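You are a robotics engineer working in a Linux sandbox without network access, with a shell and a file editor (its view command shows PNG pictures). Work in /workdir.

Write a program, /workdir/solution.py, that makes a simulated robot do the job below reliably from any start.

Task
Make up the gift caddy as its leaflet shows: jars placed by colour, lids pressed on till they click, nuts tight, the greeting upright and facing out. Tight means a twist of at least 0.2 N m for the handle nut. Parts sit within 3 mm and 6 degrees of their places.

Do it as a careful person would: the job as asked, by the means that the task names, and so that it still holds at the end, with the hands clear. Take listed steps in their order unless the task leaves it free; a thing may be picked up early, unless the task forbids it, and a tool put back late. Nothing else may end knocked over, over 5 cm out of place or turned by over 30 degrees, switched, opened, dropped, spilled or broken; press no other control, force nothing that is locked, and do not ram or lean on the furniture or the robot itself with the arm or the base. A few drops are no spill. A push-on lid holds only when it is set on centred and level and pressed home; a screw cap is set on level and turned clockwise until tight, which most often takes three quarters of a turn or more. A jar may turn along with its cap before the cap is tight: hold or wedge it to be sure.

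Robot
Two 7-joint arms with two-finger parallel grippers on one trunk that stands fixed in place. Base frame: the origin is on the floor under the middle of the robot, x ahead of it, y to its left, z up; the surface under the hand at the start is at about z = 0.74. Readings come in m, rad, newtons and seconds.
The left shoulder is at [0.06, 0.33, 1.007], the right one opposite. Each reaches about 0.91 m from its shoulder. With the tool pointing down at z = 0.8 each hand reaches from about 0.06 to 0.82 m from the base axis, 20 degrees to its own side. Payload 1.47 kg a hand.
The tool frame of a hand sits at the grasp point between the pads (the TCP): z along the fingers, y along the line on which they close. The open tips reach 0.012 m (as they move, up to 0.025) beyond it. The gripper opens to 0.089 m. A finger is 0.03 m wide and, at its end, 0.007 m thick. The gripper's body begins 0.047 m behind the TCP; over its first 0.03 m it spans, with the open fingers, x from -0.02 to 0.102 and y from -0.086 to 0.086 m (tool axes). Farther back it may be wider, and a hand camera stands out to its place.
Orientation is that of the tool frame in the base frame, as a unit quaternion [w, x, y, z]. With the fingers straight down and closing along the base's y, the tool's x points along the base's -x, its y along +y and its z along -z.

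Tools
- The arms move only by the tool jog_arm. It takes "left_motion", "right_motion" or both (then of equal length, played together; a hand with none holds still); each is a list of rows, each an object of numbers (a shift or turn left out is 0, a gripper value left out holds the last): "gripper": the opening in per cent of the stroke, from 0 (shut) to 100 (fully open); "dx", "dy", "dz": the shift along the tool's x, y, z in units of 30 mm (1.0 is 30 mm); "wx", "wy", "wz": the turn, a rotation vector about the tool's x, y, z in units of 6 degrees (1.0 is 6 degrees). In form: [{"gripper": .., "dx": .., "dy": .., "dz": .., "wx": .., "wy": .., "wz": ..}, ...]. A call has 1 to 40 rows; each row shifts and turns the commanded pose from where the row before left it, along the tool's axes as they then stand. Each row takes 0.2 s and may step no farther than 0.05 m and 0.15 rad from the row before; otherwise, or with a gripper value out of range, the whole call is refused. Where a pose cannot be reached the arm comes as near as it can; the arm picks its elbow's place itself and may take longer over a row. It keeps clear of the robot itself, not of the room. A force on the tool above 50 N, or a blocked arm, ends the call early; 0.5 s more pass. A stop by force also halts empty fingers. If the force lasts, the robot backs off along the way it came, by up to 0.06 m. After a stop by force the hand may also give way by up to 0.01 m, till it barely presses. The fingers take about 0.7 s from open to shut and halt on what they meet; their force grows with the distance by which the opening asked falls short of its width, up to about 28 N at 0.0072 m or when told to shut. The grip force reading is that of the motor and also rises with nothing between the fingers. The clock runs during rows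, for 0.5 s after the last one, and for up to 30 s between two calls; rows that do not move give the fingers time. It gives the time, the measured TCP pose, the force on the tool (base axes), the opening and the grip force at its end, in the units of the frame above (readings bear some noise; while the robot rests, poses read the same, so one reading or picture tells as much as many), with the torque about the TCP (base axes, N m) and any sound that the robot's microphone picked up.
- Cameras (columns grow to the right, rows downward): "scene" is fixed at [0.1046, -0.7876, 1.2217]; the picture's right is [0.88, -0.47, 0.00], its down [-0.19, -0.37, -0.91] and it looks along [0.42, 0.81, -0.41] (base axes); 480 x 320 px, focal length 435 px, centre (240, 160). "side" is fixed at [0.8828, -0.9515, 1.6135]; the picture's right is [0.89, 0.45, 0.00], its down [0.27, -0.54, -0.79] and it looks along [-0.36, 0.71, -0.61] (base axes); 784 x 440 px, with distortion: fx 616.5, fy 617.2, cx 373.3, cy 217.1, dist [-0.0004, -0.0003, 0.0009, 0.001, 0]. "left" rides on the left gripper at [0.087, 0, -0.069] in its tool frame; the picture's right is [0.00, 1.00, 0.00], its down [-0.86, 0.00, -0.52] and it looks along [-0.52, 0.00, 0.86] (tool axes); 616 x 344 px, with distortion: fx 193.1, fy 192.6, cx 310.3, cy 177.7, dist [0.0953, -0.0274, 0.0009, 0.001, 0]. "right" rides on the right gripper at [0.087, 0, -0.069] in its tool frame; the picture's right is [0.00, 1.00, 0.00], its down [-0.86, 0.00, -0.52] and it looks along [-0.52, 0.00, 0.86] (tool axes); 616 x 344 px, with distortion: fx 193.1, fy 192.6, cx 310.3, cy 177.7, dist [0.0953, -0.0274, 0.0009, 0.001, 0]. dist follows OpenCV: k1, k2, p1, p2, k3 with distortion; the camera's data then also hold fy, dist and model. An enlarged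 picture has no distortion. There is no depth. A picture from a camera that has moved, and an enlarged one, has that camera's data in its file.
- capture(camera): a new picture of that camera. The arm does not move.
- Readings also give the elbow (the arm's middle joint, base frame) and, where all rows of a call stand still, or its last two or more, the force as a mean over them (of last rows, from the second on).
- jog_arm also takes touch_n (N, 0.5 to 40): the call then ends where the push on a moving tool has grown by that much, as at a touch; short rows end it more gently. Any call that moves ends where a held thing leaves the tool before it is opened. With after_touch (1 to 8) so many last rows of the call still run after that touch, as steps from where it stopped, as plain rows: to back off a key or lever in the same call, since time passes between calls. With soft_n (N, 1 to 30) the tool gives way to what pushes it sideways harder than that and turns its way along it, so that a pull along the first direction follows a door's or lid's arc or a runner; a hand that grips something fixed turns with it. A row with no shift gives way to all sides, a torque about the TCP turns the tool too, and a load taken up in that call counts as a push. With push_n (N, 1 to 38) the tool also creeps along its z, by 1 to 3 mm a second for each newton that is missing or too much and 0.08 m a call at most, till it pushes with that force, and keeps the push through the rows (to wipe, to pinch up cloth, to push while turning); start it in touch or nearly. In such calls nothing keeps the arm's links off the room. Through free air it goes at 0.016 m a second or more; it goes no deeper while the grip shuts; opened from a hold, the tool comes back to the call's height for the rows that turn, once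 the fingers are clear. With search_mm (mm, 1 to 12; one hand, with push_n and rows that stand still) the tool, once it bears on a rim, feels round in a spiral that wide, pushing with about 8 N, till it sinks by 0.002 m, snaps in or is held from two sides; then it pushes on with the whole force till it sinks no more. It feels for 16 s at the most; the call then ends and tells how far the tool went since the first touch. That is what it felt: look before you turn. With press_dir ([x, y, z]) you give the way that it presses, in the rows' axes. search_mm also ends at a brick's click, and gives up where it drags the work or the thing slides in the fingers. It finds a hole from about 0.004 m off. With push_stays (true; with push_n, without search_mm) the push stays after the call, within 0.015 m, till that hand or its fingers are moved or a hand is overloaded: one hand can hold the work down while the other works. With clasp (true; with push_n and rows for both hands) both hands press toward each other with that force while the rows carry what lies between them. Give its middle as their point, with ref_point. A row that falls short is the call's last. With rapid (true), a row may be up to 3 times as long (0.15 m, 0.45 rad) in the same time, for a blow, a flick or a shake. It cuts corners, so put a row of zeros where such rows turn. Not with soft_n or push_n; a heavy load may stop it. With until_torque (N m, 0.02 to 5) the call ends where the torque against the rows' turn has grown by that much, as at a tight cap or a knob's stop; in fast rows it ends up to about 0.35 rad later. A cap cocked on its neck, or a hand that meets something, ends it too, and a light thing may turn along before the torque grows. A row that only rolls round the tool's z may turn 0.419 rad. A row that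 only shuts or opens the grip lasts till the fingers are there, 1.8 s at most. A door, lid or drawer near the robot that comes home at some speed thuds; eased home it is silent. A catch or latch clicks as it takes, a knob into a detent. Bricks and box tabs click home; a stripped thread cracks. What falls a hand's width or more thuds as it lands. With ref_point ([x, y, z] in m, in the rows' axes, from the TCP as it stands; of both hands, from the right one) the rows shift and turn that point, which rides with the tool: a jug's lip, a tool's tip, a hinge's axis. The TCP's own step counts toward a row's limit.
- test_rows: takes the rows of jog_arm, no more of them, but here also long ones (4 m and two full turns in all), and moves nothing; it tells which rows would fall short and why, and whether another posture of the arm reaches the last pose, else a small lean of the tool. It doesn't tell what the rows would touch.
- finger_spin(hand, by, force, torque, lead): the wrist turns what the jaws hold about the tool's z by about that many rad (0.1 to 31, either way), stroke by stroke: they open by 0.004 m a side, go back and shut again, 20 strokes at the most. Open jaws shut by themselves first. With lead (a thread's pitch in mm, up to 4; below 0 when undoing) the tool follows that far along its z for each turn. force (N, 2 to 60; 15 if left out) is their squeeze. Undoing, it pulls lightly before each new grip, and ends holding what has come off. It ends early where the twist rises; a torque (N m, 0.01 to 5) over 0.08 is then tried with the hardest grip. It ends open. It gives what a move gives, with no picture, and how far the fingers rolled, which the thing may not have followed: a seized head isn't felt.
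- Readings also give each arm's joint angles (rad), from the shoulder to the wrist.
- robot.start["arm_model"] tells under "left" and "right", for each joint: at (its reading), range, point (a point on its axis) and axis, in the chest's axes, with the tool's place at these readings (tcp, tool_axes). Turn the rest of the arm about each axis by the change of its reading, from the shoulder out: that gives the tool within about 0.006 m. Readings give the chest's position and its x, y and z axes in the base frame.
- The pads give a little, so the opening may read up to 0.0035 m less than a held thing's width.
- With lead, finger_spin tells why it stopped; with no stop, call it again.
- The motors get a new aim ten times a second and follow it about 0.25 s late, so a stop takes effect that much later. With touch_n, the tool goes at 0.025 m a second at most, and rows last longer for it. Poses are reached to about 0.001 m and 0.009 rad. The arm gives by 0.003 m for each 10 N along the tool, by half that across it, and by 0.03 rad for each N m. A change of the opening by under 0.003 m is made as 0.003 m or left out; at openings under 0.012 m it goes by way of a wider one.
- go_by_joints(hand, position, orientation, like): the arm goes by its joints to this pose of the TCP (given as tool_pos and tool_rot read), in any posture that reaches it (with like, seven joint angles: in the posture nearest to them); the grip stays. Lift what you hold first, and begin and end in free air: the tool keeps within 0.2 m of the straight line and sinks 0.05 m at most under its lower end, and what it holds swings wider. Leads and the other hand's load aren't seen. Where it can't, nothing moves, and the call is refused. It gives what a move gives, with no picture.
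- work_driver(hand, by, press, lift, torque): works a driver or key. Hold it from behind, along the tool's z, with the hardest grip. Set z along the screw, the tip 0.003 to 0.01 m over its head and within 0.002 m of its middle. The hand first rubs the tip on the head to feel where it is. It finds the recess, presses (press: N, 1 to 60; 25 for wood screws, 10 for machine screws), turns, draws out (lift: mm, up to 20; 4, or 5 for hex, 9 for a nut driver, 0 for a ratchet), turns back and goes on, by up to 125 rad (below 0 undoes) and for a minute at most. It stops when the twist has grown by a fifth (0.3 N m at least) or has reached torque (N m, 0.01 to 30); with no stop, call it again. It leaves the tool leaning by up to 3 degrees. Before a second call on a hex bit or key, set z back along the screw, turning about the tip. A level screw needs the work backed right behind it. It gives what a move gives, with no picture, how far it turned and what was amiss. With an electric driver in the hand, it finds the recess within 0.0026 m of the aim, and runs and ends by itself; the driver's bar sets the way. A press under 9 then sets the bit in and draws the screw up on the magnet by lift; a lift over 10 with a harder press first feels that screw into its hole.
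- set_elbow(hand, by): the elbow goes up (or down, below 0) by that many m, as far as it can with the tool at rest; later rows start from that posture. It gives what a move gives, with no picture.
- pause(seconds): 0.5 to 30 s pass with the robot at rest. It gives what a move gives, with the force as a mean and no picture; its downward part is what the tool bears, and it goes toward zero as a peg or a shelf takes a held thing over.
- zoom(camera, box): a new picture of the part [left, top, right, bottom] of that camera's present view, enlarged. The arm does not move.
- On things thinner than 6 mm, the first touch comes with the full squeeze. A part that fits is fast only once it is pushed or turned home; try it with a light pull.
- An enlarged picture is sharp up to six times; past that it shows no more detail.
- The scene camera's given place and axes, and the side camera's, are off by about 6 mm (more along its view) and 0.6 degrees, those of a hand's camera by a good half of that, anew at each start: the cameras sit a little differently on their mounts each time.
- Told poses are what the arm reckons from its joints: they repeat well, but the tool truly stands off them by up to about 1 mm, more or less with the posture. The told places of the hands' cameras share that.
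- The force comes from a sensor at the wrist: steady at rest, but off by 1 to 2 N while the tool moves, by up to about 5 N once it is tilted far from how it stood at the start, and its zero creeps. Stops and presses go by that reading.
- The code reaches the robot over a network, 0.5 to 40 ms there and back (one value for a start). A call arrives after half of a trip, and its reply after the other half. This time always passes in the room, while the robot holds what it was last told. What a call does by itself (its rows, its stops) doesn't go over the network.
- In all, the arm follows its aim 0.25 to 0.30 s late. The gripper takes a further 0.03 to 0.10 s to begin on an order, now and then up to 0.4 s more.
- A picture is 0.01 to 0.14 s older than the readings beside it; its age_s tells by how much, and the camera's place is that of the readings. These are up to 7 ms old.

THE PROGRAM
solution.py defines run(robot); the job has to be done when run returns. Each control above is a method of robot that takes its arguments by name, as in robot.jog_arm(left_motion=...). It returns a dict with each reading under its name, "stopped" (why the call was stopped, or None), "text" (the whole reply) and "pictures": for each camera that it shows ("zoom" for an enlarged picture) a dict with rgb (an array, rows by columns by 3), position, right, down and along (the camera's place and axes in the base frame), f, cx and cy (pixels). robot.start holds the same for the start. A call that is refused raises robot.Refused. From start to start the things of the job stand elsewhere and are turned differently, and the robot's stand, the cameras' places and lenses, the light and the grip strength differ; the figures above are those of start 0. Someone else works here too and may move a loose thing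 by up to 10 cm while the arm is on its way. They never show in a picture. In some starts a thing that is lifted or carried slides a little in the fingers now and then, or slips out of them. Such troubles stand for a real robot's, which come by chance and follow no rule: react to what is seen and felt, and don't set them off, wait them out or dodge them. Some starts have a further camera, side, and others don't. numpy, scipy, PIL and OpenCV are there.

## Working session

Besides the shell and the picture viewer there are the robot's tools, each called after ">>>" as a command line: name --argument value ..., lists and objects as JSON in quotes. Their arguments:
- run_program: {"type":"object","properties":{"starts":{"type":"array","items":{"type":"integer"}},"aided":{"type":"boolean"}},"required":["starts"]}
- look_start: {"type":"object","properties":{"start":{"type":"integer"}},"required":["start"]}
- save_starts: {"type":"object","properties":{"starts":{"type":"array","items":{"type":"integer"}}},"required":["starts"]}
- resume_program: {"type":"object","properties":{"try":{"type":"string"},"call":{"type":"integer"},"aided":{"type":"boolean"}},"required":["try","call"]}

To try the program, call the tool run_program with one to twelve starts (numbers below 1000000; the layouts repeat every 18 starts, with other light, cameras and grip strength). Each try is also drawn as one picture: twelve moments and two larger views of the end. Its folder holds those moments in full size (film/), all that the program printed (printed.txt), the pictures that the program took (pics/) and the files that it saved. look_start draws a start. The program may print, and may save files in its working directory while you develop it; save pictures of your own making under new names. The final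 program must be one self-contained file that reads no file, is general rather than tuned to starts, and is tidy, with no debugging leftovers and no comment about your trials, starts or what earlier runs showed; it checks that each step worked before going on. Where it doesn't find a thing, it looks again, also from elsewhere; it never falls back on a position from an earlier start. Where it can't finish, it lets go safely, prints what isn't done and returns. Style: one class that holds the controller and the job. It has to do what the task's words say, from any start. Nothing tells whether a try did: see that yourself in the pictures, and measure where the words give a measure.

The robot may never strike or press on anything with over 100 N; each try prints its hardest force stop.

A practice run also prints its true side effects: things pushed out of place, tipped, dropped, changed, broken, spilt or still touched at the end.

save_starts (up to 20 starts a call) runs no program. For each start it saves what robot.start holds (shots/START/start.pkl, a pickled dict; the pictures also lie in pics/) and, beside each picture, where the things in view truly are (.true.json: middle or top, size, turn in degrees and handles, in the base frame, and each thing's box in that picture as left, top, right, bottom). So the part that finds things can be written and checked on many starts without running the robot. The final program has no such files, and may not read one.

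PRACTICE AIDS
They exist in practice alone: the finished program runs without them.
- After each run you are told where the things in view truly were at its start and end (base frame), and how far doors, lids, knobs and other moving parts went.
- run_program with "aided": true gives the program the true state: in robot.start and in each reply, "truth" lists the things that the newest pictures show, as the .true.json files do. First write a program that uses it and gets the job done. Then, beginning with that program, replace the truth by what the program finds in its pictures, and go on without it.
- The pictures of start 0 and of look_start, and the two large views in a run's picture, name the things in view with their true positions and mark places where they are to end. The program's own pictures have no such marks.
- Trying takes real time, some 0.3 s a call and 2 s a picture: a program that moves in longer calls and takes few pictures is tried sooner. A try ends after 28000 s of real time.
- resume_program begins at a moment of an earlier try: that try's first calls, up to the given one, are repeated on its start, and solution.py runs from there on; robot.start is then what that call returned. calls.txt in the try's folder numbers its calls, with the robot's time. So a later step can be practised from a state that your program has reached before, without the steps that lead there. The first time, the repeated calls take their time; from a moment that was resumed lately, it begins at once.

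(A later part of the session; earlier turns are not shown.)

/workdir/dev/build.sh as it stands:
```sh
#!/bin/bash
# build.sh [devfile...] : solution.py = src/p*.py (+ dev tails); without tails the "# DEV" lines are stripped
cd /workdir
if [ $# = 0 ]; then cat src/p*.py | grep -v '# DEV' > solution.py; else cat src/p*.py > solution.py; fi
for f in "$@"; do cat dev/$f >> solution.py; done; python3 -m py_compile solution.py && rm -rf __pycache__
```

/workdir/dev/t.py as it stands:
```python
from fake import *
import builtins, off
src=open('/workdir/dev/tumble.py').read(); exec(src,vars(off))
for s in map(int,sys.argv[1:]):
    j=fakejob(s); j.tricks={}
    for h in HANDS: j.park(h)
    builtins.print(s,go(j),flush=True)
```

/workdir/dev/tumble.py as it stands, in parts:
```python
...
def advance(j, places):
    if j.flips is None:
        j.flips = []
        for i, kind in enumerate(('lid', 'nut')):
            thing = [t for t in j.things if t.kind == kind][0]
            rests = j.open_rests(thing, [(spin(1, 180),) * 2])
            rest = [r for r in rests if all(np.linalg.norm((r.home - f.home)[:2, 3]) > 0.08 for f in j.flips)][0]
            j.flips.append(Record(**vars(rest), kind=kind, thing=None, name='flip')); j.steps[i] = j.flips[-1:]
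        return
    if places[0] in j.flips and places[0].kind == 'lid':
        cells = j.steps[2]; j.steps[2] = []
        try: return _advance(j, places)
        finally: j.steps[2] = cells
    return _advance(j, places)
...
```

```bash
cd /workdir; python3 - <<'E'
import re
s=open('dev/tumble.py').read()
s=s.replace("Record(**vars(rest), kind=kind, thing=None, name='flip')","Record(name='flip ' + kind, **vars(rest), kind=kind, thing=None)")
open('dev/tumble.py','w').write(s)
E
cat dev/fake.py; timeout 550 python3 dev/t.py 0 17 4 2>&1 | tail -30 | cut -c1-400
```

```text
from plan import *
import traceback, builtins
class Refused(Exception): pass
def ik_near(chain,goal,q):
    q=q.copy()
    for _ in range(30):
        tool,points,axes=forward(chain,q)
        miss=np.r_[goal[:3,3]-tool[:3,3],0.3*cv2.Rodrigues(goal[:3,:3]@tool[:3,:3].T)[0].ravel()]
        if np.linalg.norm(miss)<2e-4: return q
        S=np.vstack([np.cross(axes,tool[:3,3]-points).T,0.3*axes.T]); S[:,2]=0
        q=q+S.T@np.linalg.solve(S@S.T+1e-4*np.eye(6),miss)
    return None
class Fake:
    Refused=Refused
    def __init__(s,start):
        s.start=start; s.st={k:v for k,v in start.items() if k!='pictures'}; s.st['stopped']=None; s.width={}; s.notes=[]; s.n=0
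    def attach(s,j): s.j=j; s.aim={h:j.tool(h) for h in HANDS}
    def put(s,h):
        a=s.aim[h]; x,y,z,w=Rotation.from_matrix(a[:3,:3]).as_quat()
        s.st[h+'_tool_pos']=a[:3,3].tolist(); s.st[h+'_tool_rot']=[w,x,y,z]
    def note(s,t):
        fr=[f.name for f in traceback.extract_stack() if 'job' in f.filename][2:]
        t=t+' @'+'>'.join(fr[:5])
        if not s.notes or s.notes[-1].split('@')[1]!=t.split('@')[1]: s.notes.append(t); j=s.j; j.out+=f' <{t}>'
    def jog_arm(s,**k):
        s.st=dict(s.st); s.n+=1; j=s.j
        for h in HANDS:
            for row in k.get(h+'_motion',[]):
                v=np.array([row.get(a,0) for a in('dx','dy','dz','wx','wy','wz')])*([.03]*3+[np.radians(6)]*3)
                if np.linalg.norm(v[:3])>.05 or np.linalg.norm(v[3:])>.15: raise Refused(f'row too long {v}')
                s.aim[h]=s.aim[h]@nudge(v); s.st['clock']+=max(.2,np.linalg.norm(v[:3])/.025 if 'touch_n' in k else 0)
                if 'gripper' in row: s.st[h+'_opening']=max(row['gripper']/100*STROKE,s.width.get(h,0) if row['gripper']==0 else 0); s.st['clock']+=.6
                if not v.any(): continue
                q=ik_near(j.chains[h],s.aim[h],np.array(s.st[h+'_joint angles']))
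                if q is None or (q<j.chains[h].limits[:,0]).any() or (q>j.chains[h].limits[:,1]).any(): s.note(f'{h} IK {q if q is None else q.round(2)}')
                if q is not None: s.st[h+'_joint angles']=q.tolist()
                if j.board.frame is not None and s.check:
                    ob=j.obstacles()+j.bodies(OTHER[h],s.aim[OTHER[h]])[:1]
                    g=[gap(b,f,ob,0.002) for b,f in j.bodies(h,s.aim[h])]
                    if min(g)<(-.001 if "touch_n" in k else .0005) and not s.quiet: s.note(f'{h} gap {np.round(np.array(g)*1e3,1)} {s.culprit(h,ob)}')
            s.put(h)
        s.st['clock']+=.5
        return s.st
    def culprit(s,h,ob):
        m,f=min(ob,key=lambda o:min(gap(b,fr,[o]) for b,fr in s.j.bodies(h,s.aim[h])))
        return [k for k,v in MODELS.items() if v is m] or ('hand' if len(m.shape)>12 else 'rack'),(s.aim[h][:3,3]*1e3).round(),round(180-lean(s.aim[h]))
    def go_by_joints(s,hand,position,orientation,like):
        s.st=dict(s.st); s.st[hand+'_joint angles']=like; s.st['clock']+=1; s.n+=1; return s.st
    check=True; quiet=False
class FakeJob(CaddyJob):
    def survey(s,a): pass
    def picture(s,hand,points=None,border=0): return Record(tool=s.tool(hand),hand=hand)
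    def confirm(s,*a,**k): return True
    def track(s,*a,**k): return True
    def watch(s,*a,**k): return None
    def picture_of(s,hand,thing,border=0): return Record(tool=s.tool(hand),hand=hand)
    def measure_load(s,*a,**k): return False
    def study(s,thing):
        m=s.middle(thing); v=s.look_round(s.free_hand(m), m, thing.model.half.max(), 0.24, (0.05, 0.35, 0.65, 0.95)); s.out+=f' S{len(v)}'
        if thing.kind=='plaque': s.out+=f'+{len(s.look_at_face(thing, -1) or s.look_at_face(thing, 1))}'
        thing.studied=True
    def grip(s,hand,thing,grasp):
        s.robot.width[hand]=grasp.width; CaddyJob.grip(s,hand,thing,grasp); s.robot.width[hand]=0
        s.out+=f" {hand[0]}{round(180-lean(s.aim[hand])) or ''}"
    def lower(s,hand,goal,entry):
        s.robot.quiet=True; s.jog(hand,s.through(hand,[goal]),touch_n=4); s.robot.quiet=False; return True
    def press(s,hand,lid): pass
    def tighten(s,hand,nut): pass
    def inspect(s,places):
        for p in places: p.thing.studied=True
    def hand_over(s,*a): s.out+='>H'; return CaddyJob.hand_over(s,*a)
    def deliver(s,hand,thing,put):
        if put.place not in s.open_places(): s.out+='>rest'
        return CaddyJob.deliver(s,hand,thing,put)
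    def find_caddy(s): s.out+=' DRAW'+str(err(s.caddy.frame,s.first)); s.first=s.caddy.frame
    def recover(s): raise
def fakejob(s):
    b=job(s); r=Fake(b.robot.start); j=FakeJob(r); r.attach(j); j.out=''; j.room=b.room
    j.board.frame,j.caddy.frame,j.leaflet.frame,j.racks=b.board.frame,b.caddy.frame,b.leaflet.frame,b.racks
    for t,u in zip(j.things,b.things): t.frame=u.frame; t.studied=t.kind!='plaque'
    return j
def quiet(*a,**k): pass
import off; off.print=quiet; off.checkpoint=quiet
def go(j,until=None):
    last=None; t0=time.time(); j.first=j.caddy.frame
    try:
        while j.open_places() and not (until and until(j)):
            p=j.open_places()
            if p[0].kind[-3:]!=last: last=p[0].kind[-3:]; j.out+=' | '+last
            try: j.advance(p)
            except RuntimeError as e:
                if 'cannot be taken' not in str(e) or j.margin<.0002: raise
                j.out+=' MARGIN'
            if time.time()-t0>400: j.out+=' SLOW'; break
    except RuntimeError as e:
        j.out+=f' FAIL {e} @'+'>'.join(f.name for f in traceback.extract_tb(e.__traceback__)[1:] if 'job' in f.filename)
    return j.out+f" clock {j.state['clock']:.0f} cpu {time.time()-t0:.0f}"
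if __name__=='__main__':
    for s in map(int,sys.argv[1:]):
        j=fakejob(s)
        for h in HANDS: j.park(h)
        print(s,go(j),flush=True)
0  | jar | lid r>H l90 | nut r35>H l75 | jar l l15>H r55 | lid S4 l>H r90 l | bar r | nut S4 l35>H r75 r10>rest S4 r | que S4+1 r S4+1 clock 715 cpu 51
17  | jar | lid r20>H l82 | nut l <left gap [-1.4] (['caddy'], array([539., 108., 887.]), 0) @move>jog>call> DRAW[-26.2   9.8   0.   -0.    0.   20. ] r>rest S4 l35>H r74 | jar l l10 | lid S4 l>H r90 l | bar r28 | nut S4 r35>H l74 r26>rest S4 l | que S4+1 l S4+1 clock 750 cpu 57
4  | jar | lid r>H l90 | nut r35>H l75 | jar l l10 | lid S4 l>H r90 l | bar r29 | nut S4 l35>H r75 r | que S4+1 r S4+1 clock 623 cpu 29
```

```bash
cd /workdir; dev/build.sh tail.py tumble.py
```

```text
(no output)
```

>>> run_program --starts '[35,37,38,40,41,42,44,45,46,47,48,51]' --aided true

```text
start 35: the program ran to its end; ended at 2578 s after 1203 calls; force stops 0; side effects: none; picture: runs/036_start35/film.png
truly, at the start (base frame, m): gift caddy middle [0.648, 0.107, 0.825], turned 1.0 degrees; long divider middle [0.77, -0.14, 0.77], turned -90.0 degrees; short divider middle [0.705, -0.12, 0.77], turned -90.0 degrees; short divider middle [0.64, -0.12, 0.77], turned -90.0 degrees; plain roll jar middle [0.688, 0.369, 0.782], turned -90.0 degrees; plain roll jar middle [0.785, 0.475, 0.782], turned -60.0 degrees; seaweed roll jar middle [0.759, 0.298, 0.782], turned -8.0 degrees; seaweed roll jar middle [0.688, 0.455, 0.782], turned -90.0 degrees; chilli roll jar middle [0.688, 0.283, 0.782], turned -90.0 degrees; chilli roll jar middle [0.804, 0.383, 0.782], turned -104.0 degrees; carrying bar middle [0.47, 0.01, 0.756], turned 95.0 degrees; greeting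 plaque middle [0.565, -0.08, 0.774], turned -90.0 degrees; handle nut middle [0.506, -0.147, 0.759], turned -72.0 degrees; handle nut middle [0.507, -0.27, 0.75], turned 160.0 degrees; jar lid middle [0.518, 0.369, 0.759], turned -90.0 degrees; jar lid middle [0.575, 0.468, 0.759], turned 175.0 degrees
truly, at the end (base frame, m): gift caddy middle [0.626, 0.114, 0.825], turned 19.0 degrees; long divider middle [0.77, -0.14, 0.77], turned -90.0 degrees; short divider middle [0.705, -0.12, 0.77], turned -90.0 degrees; short divider middle [0.641, -0.12, 0.77], turned -90.0 degrees; plain roll jar middle [0.57, 0.064, 0.79], turned -87.0 degrees; plain roll jar middle [0.548, 0.13, 0.79], turned -166.0 degrees; seaweed roll jar middle [0.759, 0.298, 0.782], turned -8.0 degrees; seaweed roll jar middle [0.688, 0.455, 0.782], turned -90.0 degrees; chilli roll jar middle [0.688, 0.283, 0.782], turned -90.0 degrees; chilli roll jar middle [0.804, 0.383, 0.782], turned -104.0 degrees; carrying bar middle [0.625, 0.118, 0.883], turned 19.0 degrees; greeting plaque middle [0.63, -0.025, 0.754], turned -125.0 degrees; handle nut middle [0.522, 0.084, 0.896], turned -91.0 degrees; handle nut middle [0.726, 0.153, 0.896], turned -62.0 degrees; jar lid middle [0.518, 0.369, 0.759], turned -90.0 degrees; jar lid middle [0.575, 0.468, 0.759], turned 175.0 degrees

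start 37: the program ran to its end; ended at 868 s after 414 calls; force stops 0; side effects: none; picture: runs/036_start37/film.png
truly, at the start (base frame, m): gift caddy middle [0.67, 0.17, 0.825], turned -90.0 degrees; long divider middle [0.77, -0.09, 0.77], turned -90.0 degrees; short divider middle [0.705, -0.07, 0.77], turned -90.0 degrees; short divider middle [0.64, -0.07, 0.77], turned -90.0 degrees; plain roll jar middle [0.688, 0.419, 0.782], turned -90.0 degrees; plain roll jar middle [0.769, 0.548, 0.782], turned 31.0 degrees; seaweed roll jar middle [0.773, 0.333, 0.782], turned -90.0 degrees; seaweed roll jar middle [0.688, 0.505, 0.782], turned -90.0 degrees; chilli roll jar middle [0.688, 0.333, 0.782], turned -90.0 degrees; chilli roll jar middle [0.773, 0.419, 0.782], turned -90.0 degrees; carrying bar middle [0.525, 0.17, 0.758], turned -90.0 degrees; greeting plaque middle [0.565, -0.03, 0.774], turned -90.0 degrees; handle nut middle [0.57, -0.134, 0.759], turned 165.0 degrees; handle nut middle [0.517, -0.164, 0.759], turned -29.0 degrees; jar lid middle [0.518, 0.419, 0.759], turned -90.0 degrees; jar lid middle [0.59, 0.525, 0.759], turned 158.0 degrees
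truly, at the end (base frame, m): gift caddy middle [0.67, 0.17, 0.825], turned -90.0 degrees; long divider middle [0.77, -0.09, 0.77], turned -90.0 degrees; short divider middle [0.705, -0.07, 0.77], turned -90.0 degrees; short divider middle [0.64, -0.07, 0.77], turned -90.0 degrees; plain roll jar middle [0.641, 0.238, 0.79], turned -34.0 degrees; plain roll jar middle [0.709, 0.239, 0.79], turned -153.0 degrees; seaweed roll jar middle [0.773, 0.333, 0.782], turned -90.0 degrees; seaweed roll jar middle [0.688, 0.505, 0.782], turned -90.0 degrees; chilli roll jar middle [0.688, 0.333, 0.782], turned -90.0 degrees; chilli roll jar middle [0.773, 0.419, 0.782], turned -90.0 degrees; carrying bar middle [0.525, 0.17, 0.758], turned -90.0 degrees; greeting plaque middle [0.565, -0.03, 0.774], turned -90.0 degrees; handle nut middle [0.614, 0.65, 0.747], turned 115.0 degrees; handle nut middle [0.517, -0.164, 0.759], turned -29.0 degrees; jar lid middle [0.518, 0.419, 0.759], turned -90.0 degrees; jar lid middle [0.59, 0.525, 0.759], turned 158.0 degrees

start 38: the program ran to its end; ended at 1972 s after 912 calls; force stops 0; side effects: none; picture: runs/036_start38/film.png
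truly, at the start (base frame, m): gift caddy middle [0.52, 0.12, 0.825], turned -90.0 degrees; long divider middle [0.62, -0.14, 0.77], turned -90.0 degrees; short divider middle [0.555, -0.12, 0.77], turned -90.0 degrees; short divider middle [0.49, -0.12, 0.77], turned -90.0 degrees; plain roll jar middle [0.541, 0.352, 0.782], turned -78.0 degrees; plain roll jar middle [0.605, 0.565, 0.765], turned 174.0 degrees; seaweed roll jar middle [0.623, 0.283, 0.782], turned -90.0 degrees; seaweed roll jar middle [0.538, 0.435, 0.782], turned 22.0 degrees; chilli roll jar middle [0.538, 0.283, 0.782], turned -90.0 degrees; chilli roll jar middle [0.623, 0.369, 0.782], turned -90.0 degrees; carrying bar middle [0.34, 0.103, 0.758], turned 80.0 degrees; greeting plaque middle [0.415, -0.08, 0.774], turned -90.0 degrees; handle nut middle [0.359, -0.094, 0.759], turned 5.0 degrees; handle nut middle [0.315, -0.177, 0.75], turned 28.0 degrees; jar lid middle [0.368, 0.369, 0.759], turned -90.0 degrees; jar lid middle [0.454, 0.497, 0.759], turned -126.0 degrees
truly, at the end (base frame, m): gift caddy middle [0.52, 0.121, 0.825], turned -90.0 degrees; long divider middle [0.62, -0.14, 0.77], turned -90.0 degrees; short divider middle [0.555, -0.12, 0.77], turned -90.0 degrees; short divider middle [0.49, -0.12, 0.77], turned -90.0 degrees; plain roll jar middle [0.491, 0.189, 0.79], turned -67.0 degrees; plain roll jar middle [0.559, 0.188, 0.79], turned -144.0 degrees; seaweed roll jar middle [0.623, 0.283, 0.782], turned -90.0 degrees; seaweed roll jar middle [0.538, 0.435, 0.782], turned 22.0 degrees; chilli roll jar middle [0.538, 0.283, 0.782], turned -90.0 degrees; chilli roll jar middle [0.623, 0.369, 0.782], turned -90.0 degrees; carrying bar middle [0.525, 0.121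, 0.883], turned 90.0 degrees; greeting plaque middle [0.415, -0.08, 0.774], turned -90.0 degrees; handle nut middle [0.524, 0.228, 0.896], turned -109.0 degrees; handle nut middle [0.509, 0.123, 0.767], turned -21.0 degrees; jar lid middle [0.368, 0.369, 0.759], turned -90.0 degrees; jar lid middle [0.454, 0.497, 0.759], turned -126.0 degrees

start 40: the program ran to its end; ended at 2280 s after 1064 calls; force stops 0; side effects: none; picture: runs/036_start40/film.png
truly, at the start (base frame, m): gift caddy middle [0.52, 0.02, 0.825], turned -90.0 degrees; long divider middle [0.62, -0.24, 0.77], turned -90.0 degrees; short divider middle [0.555, -0.22, 0.77], turned -90.0 degrees; short divider middle [0.49, -0.22, 0.77], turned -90.0 degrees; plain roll jar middle [0.538, 0.269, 0.782], turned -90.0 degrees; plain roll jar middle [0.623, 0.355, 0.782], turned -90.0 degrees; seaweed roll jar middle [0.623, 0.183, 0.782], turned -90.0 degrees; seaweed roll jar middle [0.553, 0.345, 0.782], turned -173.0 degrees; chilli roll jar middle [0.538, 0.183, 0.782], turned -90.0 degrees; chilli roll jar middle [0.623, 0.269, 0.782], turned -90.0 degrees; carrying bar middle [0.313, -0.034, 0.752], turned -90.0 degrees; greeting plaque middle [0.415, -0.18, 0.774], turned -90.0 degrees; handle nut middle [0.368, -0.255, 0.759], turned 111.0 degrees; handle nut middle [0.345, -0.32, 0.759], turned 125.0 degrees; jar lid middle [0.368, 0.269, 0.759], turned -90.0 degrees; jar lid middle [0.453, 0.355, 0.759], turned -90.0 degrees
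truly, at the end (base frame, m): gift caddy middle [0.52, 0.021, 0.825], turned -91.0 degrees; long divider middle [0.62, -0.24, 0.77], turned -90.0 degrees; short divider middle [0.555, -0.22, 0.77], turned -90.0 degrees; short divider middle [0.492, -0.22, 0.77], turned -90.0 degrees; plain roll jar middle [0.491, 0.089, 0.79], turned 164.0 degrees; plain roll jar middle [0.561, 0.087, 0.79], turned -115.0 degrees; seaweed roll jar middle [0.623, 0.183, 0.782], turned -90.0 degrees; seaweed roll jar middle [0.553, 0.345, 0.782], turned -173.0 degrees; chilli roll jar middle [0.538, 0.183, 0.782], turned -90.0 degrees; chilli roll jar middle [0.623, 0.269, 0.782], turned -90.0 degrees; carrying bar middle [0.525, 0.02, 0.883], turned -91.0 degrees; greeting plaque middle [0.449, 0.021, 0.782], turned -91.0 degrees; handle nut middle [0.526, 0.128, 0.896], turned 53.0 degrees; handle nut middle [0.524, -0.087, 0.896], turned 121.0 degrees; jar lid middle [0.368, 0.269, 0.759], turned -90.0 degrees; jar lid middle [0.453, 0.355, 0.759], turned -90.0 degrees

start 41: the program ran to its end; ended at 2143 s after 1015 calls; force stops 0; side effects: none; picture: runs/036_start41/film.png
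truly, at the start (base frame, m): gift caddy middle [0.45, -0.003, 0.825], turned -89.0 degrees; long divider middle [0.57, -0.24, 0.77], turned -90.0 degrees; short divider middle [0.505, -0.22, 0.77], turned -90.0 degrees; short divider middle [0.44, -0.22, 0.77], turned -90.0 degrees; plain roll jar middle [0.488, 0.269, 0.782], turned -90.0 degrees; plain roll jar middle [0.573, 0.355, 0.782], turned -90.0 degrees; seaweed roll jar middle [0.573, 0.183, 0.782], turned -90.0 degrees; seaweed roll jar middle [0.495, 0.38, 0.782], turned -154.0 degrees; chilli roll jar middle [0.488, 0.183, 0.782], turned -90.0 degrees; chilli roll jar middle [0.599, 0.278, 0.782], turned -98.0 degrees; carrying bar middle [0.309, 0.014, 0.758], turned -83.0 degrees; greeting plaque middle [0.365, -0.18, 0.774], turned -90.0 degrees; handle nut middle [0.318, -0.267, 0.759], turned 176.0 degrees; handle nut middle [0.33, -0.355, 0.759], turned 43.0 degrees; jar lid middle [0.291, 0.298, 0.759], turned -107.0 degrees; jar lid middle [0.398, 0.392, 0.759], turned -136.0 degrees
truly, at the end (base frame, m): gift caddy middle [0.451, -0.003, 0.825], turned -90.0 degrees; long divider middle [0.57, -0.24, 0.77], turned -90.0 degrees; short divider middle [0.507, -0.22, 0.77], turned -90.0 degrees; short divider middle [0.44, -0.22, 0.77], turned -90.0 degrees; plain roll jar middle [0.419, 0.063, 0.79], turned -17.0 degrees; plain roll jar middle [0.49, 0.065, 0.79], turned -127.0 degrees; seaweed roll jar middle [0.573, 0.183, 0.782], turned -90.0 degrees; seaweed roll jar middle [0.495, 0.38, 0.782], turned -154.0 degrees; chilli roll jar middle [0.488, 0.183, 0.782], turned -90.0 degrees; chilli roll jar middle [0.599, 0.278, 0.782], turned -98.0 degrees; carrying bar middle [0.456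, -0.003, 0.883], turned -89.0 degrees; greeting plaque middle [0.355, -0.081, 0.754], turned -99.0 degrees; handle nut middle [0.454, 0.104, 0.896], turned 117.0 degrees; handle nut middle [0.456, -0.111, 0.896], turned 110.0 degrees; jar lid middle [0.291, 0.298, 0.759], turned -107.0 degrees; jar lid middle [0.398, 0.392, 0.759], turned -136.0 degrees

start 42: the program ran to its end; ended at 2664 s after 1177 calls; force stops 1, the hardest at 50 N; side effects: none; picture: runs/036_start42/film.png
truly, at the start (base frame, m): gift caddy middle [0.57, 0.07, 0.825], turned -90.0 degrees; long divider middle [0.67, -0.19, 0.77], turned -90.0 degrees; short divider middle [0.605, -0.17, 0.77], turned -90.0 degrees; short divider middle [0.54, -0.17, 0.77], turned -90.0 degrees; plain roll jar middle [0.588, 0.319, 0.782], turned -90.0 degrees; plain roll jar middle [0.717, 0.514, 0.765], turned -177.0 degrees; seaweed roll jar middle [0.673, 0.233, 0.782], turned -90.0 degrees; seaweed roll jar middle [0.588, 0.405, 0.782], turned -90.0 degrees; chilli roll jar middle [0.588, 0.233, 0.782], turned -90.0 degrees; chilli roll jar middle [0.674, 0.354, 0.782], turned -165.0 degrees; carrying bar middle [0.425, 0.07, 0.758], turned -90.0 degrees; greeting plaque middle [0.465, -0.13, 0.774], turned -90.0 degrees; handle nut middle [0.391, -0.18, 0.759], turned -118.0 degrees; handle nut middle [0.377, -0.235, 0.759], turned 178.0 degrees; jar lid middle [0.401, 0.319, 0.759], turned -54.0 degrees; jar lid middle [0.503, 0.405, 0.759], turned -90.0 degrees
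truly, at the end (base frame, m): gift caddy middle [0.57, 0.07, 0.825], turned -91.0 degrees; long divider middle [0.67, -0.19, 0.77], turned -90.0 degrees; short divider middle [0.605, -0.17, 0.77], turned -90.0 degrees; short divider middle [0.54, -0.17, 0.77], turned -90.0 degrees; plain roll jar middle [0.542, 0.137, 0.79], turned -29.0 degrees; plain roll jar middle [0.61, 0.138, 0.79], turned 86.0 degrees; seaweed roll jar middle [0.673, 0.233, 0.782], turned -90.0 degrees; seaweed roll jar middle [0.588, 0.405, 0.782], turned -90.0 degrees; chilli roll jar middle [0.588, 0.233, 0.782], turned -90.0 degrees; chilli roll jar middle [0.674, 0.354, 0.782], turned -165.0 degrees; carrying bar middle [0.575, 0.07, 0.883], turned -91.0 degrees; greeting plaque middle [0.459, 0.081, 0.758], turned -166.0 degrees; handle nut middle [0.576, 0.177, 0.896], turned -125.0 degrees; handle nut middle [0.573, -0.038, 0.896], turned 135.0 degrees; jar lid middle [0.401, 0.319, 0.759], turned -54.0 degrees; jar lid middle [0.503, 0.405, 0.759], turned -90.0 degrees

start 44: the program ran to its end; ended at 2326 s after 1103 calls; force stops 0; side effects: none; picture: runs/036_start44/film.png
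truly, at the start (base frame, m): gift caddy middle [0.57, 0.02, 0.825], turned -90.0 degrees; long divider middle [0.67, -0.24, 0.77], turned -90.0 degrees; short divider middle [0.605, -0.22, 0.77], turned -90.0 degrees; short divider middle [0.54, -0.22, 0.77], turned -90.0 degrees; plain roll jar middle [0.588, 0.269, 0.782], turned -90.0 degrees; plain roll jar middle [0.675, 0.397, 0.782], turned 113.0 degrees; seaweed roll jar middle [0.673, 0.183, 0.782], turned -90.0 degrees; seaweed roll jar middle [0.588, 0.355, 0.782], turned -90.0 degrees; chilli roll jar middle [0.588, 0.183, 0.782], turned -90.0 degrees; chilli roll jar middle [0.673, 0.269, 0.782], turned -90.0 degrees; carrying bar middle [0.425, 0.02, 0.758], turned -90.0 degrees; greeting plaque middle [0.465, -0.18, 0.774], turned -90.0 degrees; handle nut middle [0.418, -0.261, 0.759], turned 95.0 degrees; handle nut middle [0.388, -0.371, 0.75], turned -16.0 degrees; jar lid middle [0.405, 0.252, 0.759], turned 5.0 degrees; jar lid middle [0.522, 0.406, 0.757], turned 93.0 degrees
truly, at the end (base frame, m): gift caddy middle [0.57, 0.018, 0.825], turned -91.0 degrees; long divider middle [0.67, -0.24, 0.77], turned -90.0 degrees; short divider middle [0.605, -0.22, 0.77], turned -90.0 degrees; short divider middle [0.54, -0.22, 0.77], turned -90.0 degrees; plain roll jar middle [0.542, 0.088, 0.79], turned -28.0 degrees; plain roll jar middle [0.61, 0.086, 0.79], turned 80.0 degrees; seaweed roll jar middle [0.673, 0.183, 0.782], turned -90.0 degrees; seaweed roll jar middle [0.588, 0.355, 0.782], turned -90.0 degrees; chilli roll jar middle [0.588, 0.183, 0.782], turned -90.0 degrees; chilli roll jar middle [0.673, 0.269, 0.782], turned -90.0 degrees; carrying bar middle [0.575, 0.017, 0.883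], turned -91.0 degrees; greeting plaque middle [0.499, 0.02, 0.782], turned -91.0 degrees; handle nut middle [0.576, 0.125, 0.896], turned -170.0 degrees; handle nut middle [0.573, -0.09, 0.896], turned -66.0 degrees; jar lid middle [0.405, 0.252, 0.759], turned 5.0 degrees; jar lid middle [0.522, 0.408, 0.757], turned 93.0 degrees

start 45: the program ran to its end; ended at 2153 s after 1005 calls; force stops 0; side effects: none; picture: runs/036_start45/film.png
truly, at the start (base frame, m): gift caddy middle [0.52, 0.07, 0.825], turned -90.0 degrees; long divider middle [0.62, -0.19, 0.77], turned -90.0 degrees; short divider middle [0.555, -0.17, 0.77], turned -90.0 degrees; short divider middle [0.49, -0.17, 0.77], turned -90.0 degrees; plain roll jar middle [0.538, 0.319, 0.782], turned -90.0 degrees; plain roll jar middle [0.728, 0.431, 0.765], turned 87.0 degrees; seaweed roll jar middle [0.623, 0.233, 0.782], turned -90.0 degrees; seaweed roll jar middle [0.562, 0.407, 0.782], turned 170.0 degrees; chilli roll jar middle [0.538, 0.233, 0.782], turned -90.0 degrees; chilli roll jar middle [0.723, 0.353, 0.765], turned 90.0 degrees; carrying bar middle [0.375, 0.07, 0.758], turned -90.0 degrees; greeting plaque middle [0.415, -0.13, 0.774], turned -90.0 degrees; handle nut middle [0.341, -0.217, 0.759], turned 133.0 degrees; handle nut middle [0.408, -0.32, 0.75], turned 19.0 degrees; jar lid middle [0.357, 0.378, 0.759], turned 101.0 degrees; jar lid middle [0.479, 0.44, 0.759], turned 35.0 degrees
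truly, at the end (base frame, m): gift caddy middle [0.519, 0.069, 0.825], turned -91.0 degrees; long divider middle [0.62, -0.19, 0.77], turned -90.0 degrees; short divider middle [0.555, -0.17, 0.77], turned -90.0 degrees; short divider middle [0.49, -0.182, 0.77], turned -90.0 degrees; plain roll jar middle [0.49, 0.138, 0.79], turned -28.0 degrees; plain roll jar middle [0.559, 0.136, 0.79], turned -10.0 degrees; seaweed roll jar middle [0.623, 0.233, 0.782], turned -90.0 degrees; seaweed roll jar middle [0.562, 0.407, 0.782], turned 170.0 degrees; chilli roll jar middle [0.538, 0.233, 0.782], turned -90.0 degrees; chilli roll jar middle [0.723, 0.353, 0.765], turned 90.0 degrees; carrying bar middle [0.524, 0.068, 0.883], turned -91.0 degrees; greeting plaque middle [0.397, -0.122, 0.76], turned 0.0 degrees; handle nut middle [0.526, 0.176, 0.896], turned -27.0 degrees; handle nut middle [0.522, -0.039, 0.896], turned 129.0 degrees; jar lid middle [0.357, 0.378, 0.759], turned 101.0 degrees; jar lid middle [0.479, 0.44, 0.759], turned 35.0 degrees

start 46: the program ran to its end; ended at 1922 s after 927 calls; force stops 0; side effects: none; picture: runs/036_start46/film.png
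truly, at the start (base frame, m): gift caddy middle [0.57, 0.02, 0.825], turned -90.0 degrees; long divider middle [0.67, -0.24, 0.77], turned -90.0 degrees; short divider middle [0.605, -0.22, 0.77], turned -90.0 degrees; short divider middle [0.54, -0.22, 0.77], turned -90.0 degrees; plain roll jar middle [0.588, 0.269, 0.782], turned -90.0 degrees; plain roll jar middle [0.673, 0.355, 0.782], turned -90.0 degrees; seaweed roll jar middle [0.673, 0.183, 0.782], turned -90.0 degrees; seaweed roll jar middle [0.6, 0.357, 0.782], turned 109.0 degrees; chilli roll jar middle [0.588, 0.183, 0.782], turned -90.0 degrees; chilli roll jar middle [0.662, 0.26, 0.782], turned 119.0 degrees; carrying bar middle [0.43, 0.004, 0.758], turned 108.0 degrees; greeting plaque middle [0.465, -0.18, 0.774], turned -90.0 degrees; handle nut middle [0.403, -0.212, 0.759], turned -36.0 degrees; handle nut middle [0.487, -0.264, 0.759], turned -143.0 degrees; jar lid middle [0.401, 0.257, 0.759], turned -179.0 degrees; jar lid middle [0.514, 0.406, 0.757], turned -172.0 degrees
truly, at the end (base frame, m): gift caddy middle [0.57, 0.019, 0.825], turned -91.0 degrees; long divider middle [0.67, -0.24, 0.77], turned -90.0 degrees; short divider middle [0.605, -0.22, 0.77], turned -90.0 degrees; short divider middle [0.54, -0.22, 0.77], turned -90.0 degrees; plain roll jar middle [0.54, 0.089, 0.79], turned -28.0 degrees; plain roll jar middle [0.61, 0.087, 0.79], turned -127.0 degrees; seaweed roll jar middle [0.673, 0.183, 0.782], turned -90.0 degrees; seaweed roll jar middle [0.6, 0.357, 0.782], turned 109.0 degrees; chilli roll jar middle [0.588, 0.183, 0.782], turned -90.0 degrees; chilli roll jar middle [0.662, 0.26, 0.782], turned 119.0 degrees; carrying bar middle [0.574, 0.02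, 0.883], turned 89.0 degrees; greeting plaque middle [0.499, 0.021, 0.782], turned -91.0 degrees; handle nut middle [0.576, 0.127, 0.896], turned 96.0 degrees; handle nut middle [0.573, -0.088, 0.896], turned -35.0 degrees; jar lid middle [0.401, 0.257, 0.759], turned -179.0 degrees; jar lid middle [0.514, 0.407, 0.757], turned -172.0 degrees

start 47: the program ran to its end; ended at 2620 s after 1229 calls; force stops 0; side effects: none; picture: runs/036_start47/film.png
truly, at the start (base frame, m): gift caddy middle [0.57, 0.02, 0.825], turned -90.0 degrees; long divider middle [0.67, -0.24, 0.77], turned -90.0 degrees; short divider middle [0.605, -0.22, 0.77], turned -90.0 degrees; short divider middle [0.54, -0.22, 0.77], turned -90.0 degrees; plain roll jar middle [0.598, 0.249, 0.782], turned -2.0 degrees; plain roll jar middle [0.708, 0.463, 0.766], turned 2.0 degrees; seaweed roll jar middle [0.673, 0.183, 0.782], turned -90.0 degrees; seaweed roll jar middle [0.588, 0.355, 0.782], turned -90.0 degrees; chilli roll jar middle [0.588, 0.183, 0.782], turned -90.0 degrees; chilli roll jar middle [0.673, 0.269, 0.782], turned -90.0 degrees; carrying bar middle [0.425, 0.02, 0.758], turned -90.0 degrees; greeting plaque middle [0.465, -0.18, 0.774], turned -90.0 degrees; handle nut middle [0.432, -0.229, 0.759], turned -23.0 degrees; handle nut middle [0.446, -0.355, 0.759], turned -9.0 degrees; jar lid middle [0.418, 0.269, 0.759], turned -90.0 degrees; jar lid middle [0.503, 0.355, 0.759], turned -90.0 degrees
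truly, at the end (base frame, m): gift caddy middle [0.571, 0.019, 0.825], turned -91.0 degrees; long divider middle [0.67, -0.24, 0.77], turned -90.0 degrees; short divider middle [0.605, -0.22, 0.77], turned -90.0 degrees; short divider middle [0.54, -0.22, 0.77], turned -90.0 degrees; plain roll jar middle [0.542, 0.086, 0.79], turned 12.0 degrees; plain roll jar middle [0.611, 0.086, 0.79], turned -170.0 degrees; seaweed roll jar middle [0.673, 0.183, 0.782], turned -90.0 degrees; seaweed roll jar middle [0.588, 0.355, 0.782], turned -90.0 degrees; chilli roll jar middle [0.588, 0.183, 0.782], turned -90.0 degrees; chilli roll jar middle [0.673, 0.269, 0.782], turned -90.0 degrees; carrying bar middle [0.576, 0.018, 0.883], turned -91.0 degrees; greeting plaque middle [0.5, 0.02, 0.782], turned -91.0 degrees; handle nut middle [0.577, 0.126, 0.896], turned 19.0 degrees; handle nut middle [0.574, -0.089, 0.896], turned -93.0 degrees; jar lid middle [0.418, 0.269, 0.759], turned -90.0 degrees; jar lid middle [0.503, 0.355, 0.759], turned -90.0 degrees

start 48: the program ran to its end; ended at 1637 s after 829 calls; force stops 0; side effects: none; picture: runs/036_start48/film.png
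truly, at the start (base frame, m): gift caddy middle [0.618, 0.013, 0.825], turned -89.0 degrees; long divider middle [0.67, -0.24, 0.77], turned -90.0 degrees; short divider middle [0.605, -0.22, 0.77], turned -90.0 degrees; short divider middle [0.54, -0.22, 0.77], turned -90.0 degrees; plain roll jar middle [0.588, 0.269, 0.782], turned -90.0 degrees; plain roll jar middle [0.714, 0.466, 0.765], turned 179.0 degrees; seaweed roll jar middle [0.673, 0.183, 0.782], turned -90.0 degrees; seaweed roll jar middle [0.588, 0.355, 0.782], turned -90.0 degrees; chilli roll jar middle [0.588, 0.183, 0.782], turned -90.0 degrees; chilli roll jar middle [0.673, 0.269, 0.782], turned -90.0 degrees; carrying bar middle [0.446, -0.006, 0.758], turned 80.0 degrees; greeting plaque middle [0.465, -0.18, 0.774], turned -90.0 degrees; handle nut middle [0.43, -0.27, 0.759], turned -140.0 degrees; handle nut middle [0.473, -0.319, 0.759], turned 93.0 degrees; jar lid middle [0.418, 0.269, 0.759], turned -90.0 degrees; jar lid middle [0.51, 0.394, 0.759], turned 99.0 degrees
truly, at the end (base frame, m): gift caddy middle [0.619, 0.013, 0.825], turned -89.0 degrees; long divider middle [0.67, -0.24, 0.77], turned -90.0 degrees; short divider middle [0.605, -0.22, 0.77], turned -90.0 degrees; short divider middle [0.54, -0.22, 0.77], turned -90.0 degrees; plain roll jar middle [0.588, 0.082, 0.79], turned -17.0 degrees; plain roll jar middle [0.656, 0.082, 0.79], turned 78.0 degrees; seaweed roll jar middle [0.673, 0.183, 0.782], turned -90.0 degrees; seaweed roll jar middle [0.588, 0.355, 0.782], turned -90.0 degrees; chilli roll jar middle [0.588, 0.183, 0.782], turned -90.0 degrees; chilli roll jar middle [0.673, 0.269, 0.782], turned -90.0 degrees; carrying bar middle [0.624, 0.013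, 0.883], turned 91.0 degrees; greeting plaque middle [0.465, -0.18, 0.774], turned -90.0 degrees; handle nut middle [0.527, -0.029, 0.766], turned 15.0 degrees; handle nut middle [0.473, -0.319, 0.759], turned 93.0 degrees; jar lid middle [0.418, 0.269, 0.759], turned -90.0 degrees; jar lid middle [0.51, 0.394, 0.759], turned 99.0 degrees

start 51: the program ran to its end; ended at 1856 s after 902 calls; force stops 0; side effects: none; picture: runs/036_start51/film.png
truly, at the start (base frame, m): gift caddy middle [0.47, 0.02, 0.825], turned -90.0 degrees; long divider middle [0.57, -0.24, 0.77], turned -90.0 degrees; short divider middle [0.505, -0.22, 0.77], turned -90.0 degrees; short divider middle [0.44, -0.22, 0.77], turned -90.0 degrees; plain roll jar middle [0.488, 0.269, 0.782], turned -90.0 degrees; plain roll jar middle [0.609, 0.388, 0.782], turned -106.0 degrees; seaweed roll jar middle [0.573, 0.183, 0.782], turned -90.0 degrees; seaweed roll jar middle [0.507, 0.466, 0.765], turned 179.0 degrees; chilli roll jar middle [0.488, 0.183, 0.782], turned -90.0 degrees; chilli roll jar middle [0.573, 0.269, 0.782], turned -90.0 degrees; carrying bar middle [0.325, 0.02, 0.758], turned -90.0 degrees; greeting plaque middle [0.365, -0.18, 0.774], turned -90.0 degrees; handle nut middle [0.278, -0.27, 0.759], turned 24.0 degrees; handle nut middle [0.304, -0.324, 0.759], turned 43.0 degrees; jar lid middle [0.277, 0.281, 0.759], turned -79.0 degrees; jar lid middle [0.404, 0.392, 0.759], turned -24.0 degrees
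truly, at the end (base frame, m): gift caddy middle [0.455, 0.022, 0.825], turned -98.0 degrees; long divider middle [0.57, -0.24, 0.77], turned -90.0 degrees; short divider middle [0.505, -0.22, 0.77], turned -90.0 degrees; short divider middle [0.44, -0.22, 0.77], turned -90.0 degrees; plain roll jar middle [0.437, 0.093, 0.79], turned -28.0 degrees; plain roll jar middle [0.504, 0.084, 0.79], turned -137.0 degrees; seaweed roll jar middle [0.573, 0.183, 0.782], turned -90.0 degrees; seaweed roll jar middle [0.507, 0.466, 0.765], turned 179.0 degrees; chilli roll jar middle [0.488, 0.183, 0.782], turned -90.0 degrees; chilli roll jar middle [0.573, 0.269, 0.782], turned -90.0 degrees; carrying bar middle [0.46, 0.022, 0.883], turned -98.0 degrees; greeting plaque middle [0.365, -0.18, 0.774], turned -90.0 degrees; handle nut middle [0.475, 0.128, 0.896], turned -92.0 degrees; handle nut middle [0.396, -0.055, 0.767], turned 114.0 degrees; jar lid middle [0.277, 0.281, 0.759], turned -79.0 degrees; jar lid middle [0.404, 0.392, 0.759], turned -24.0 degrees
```

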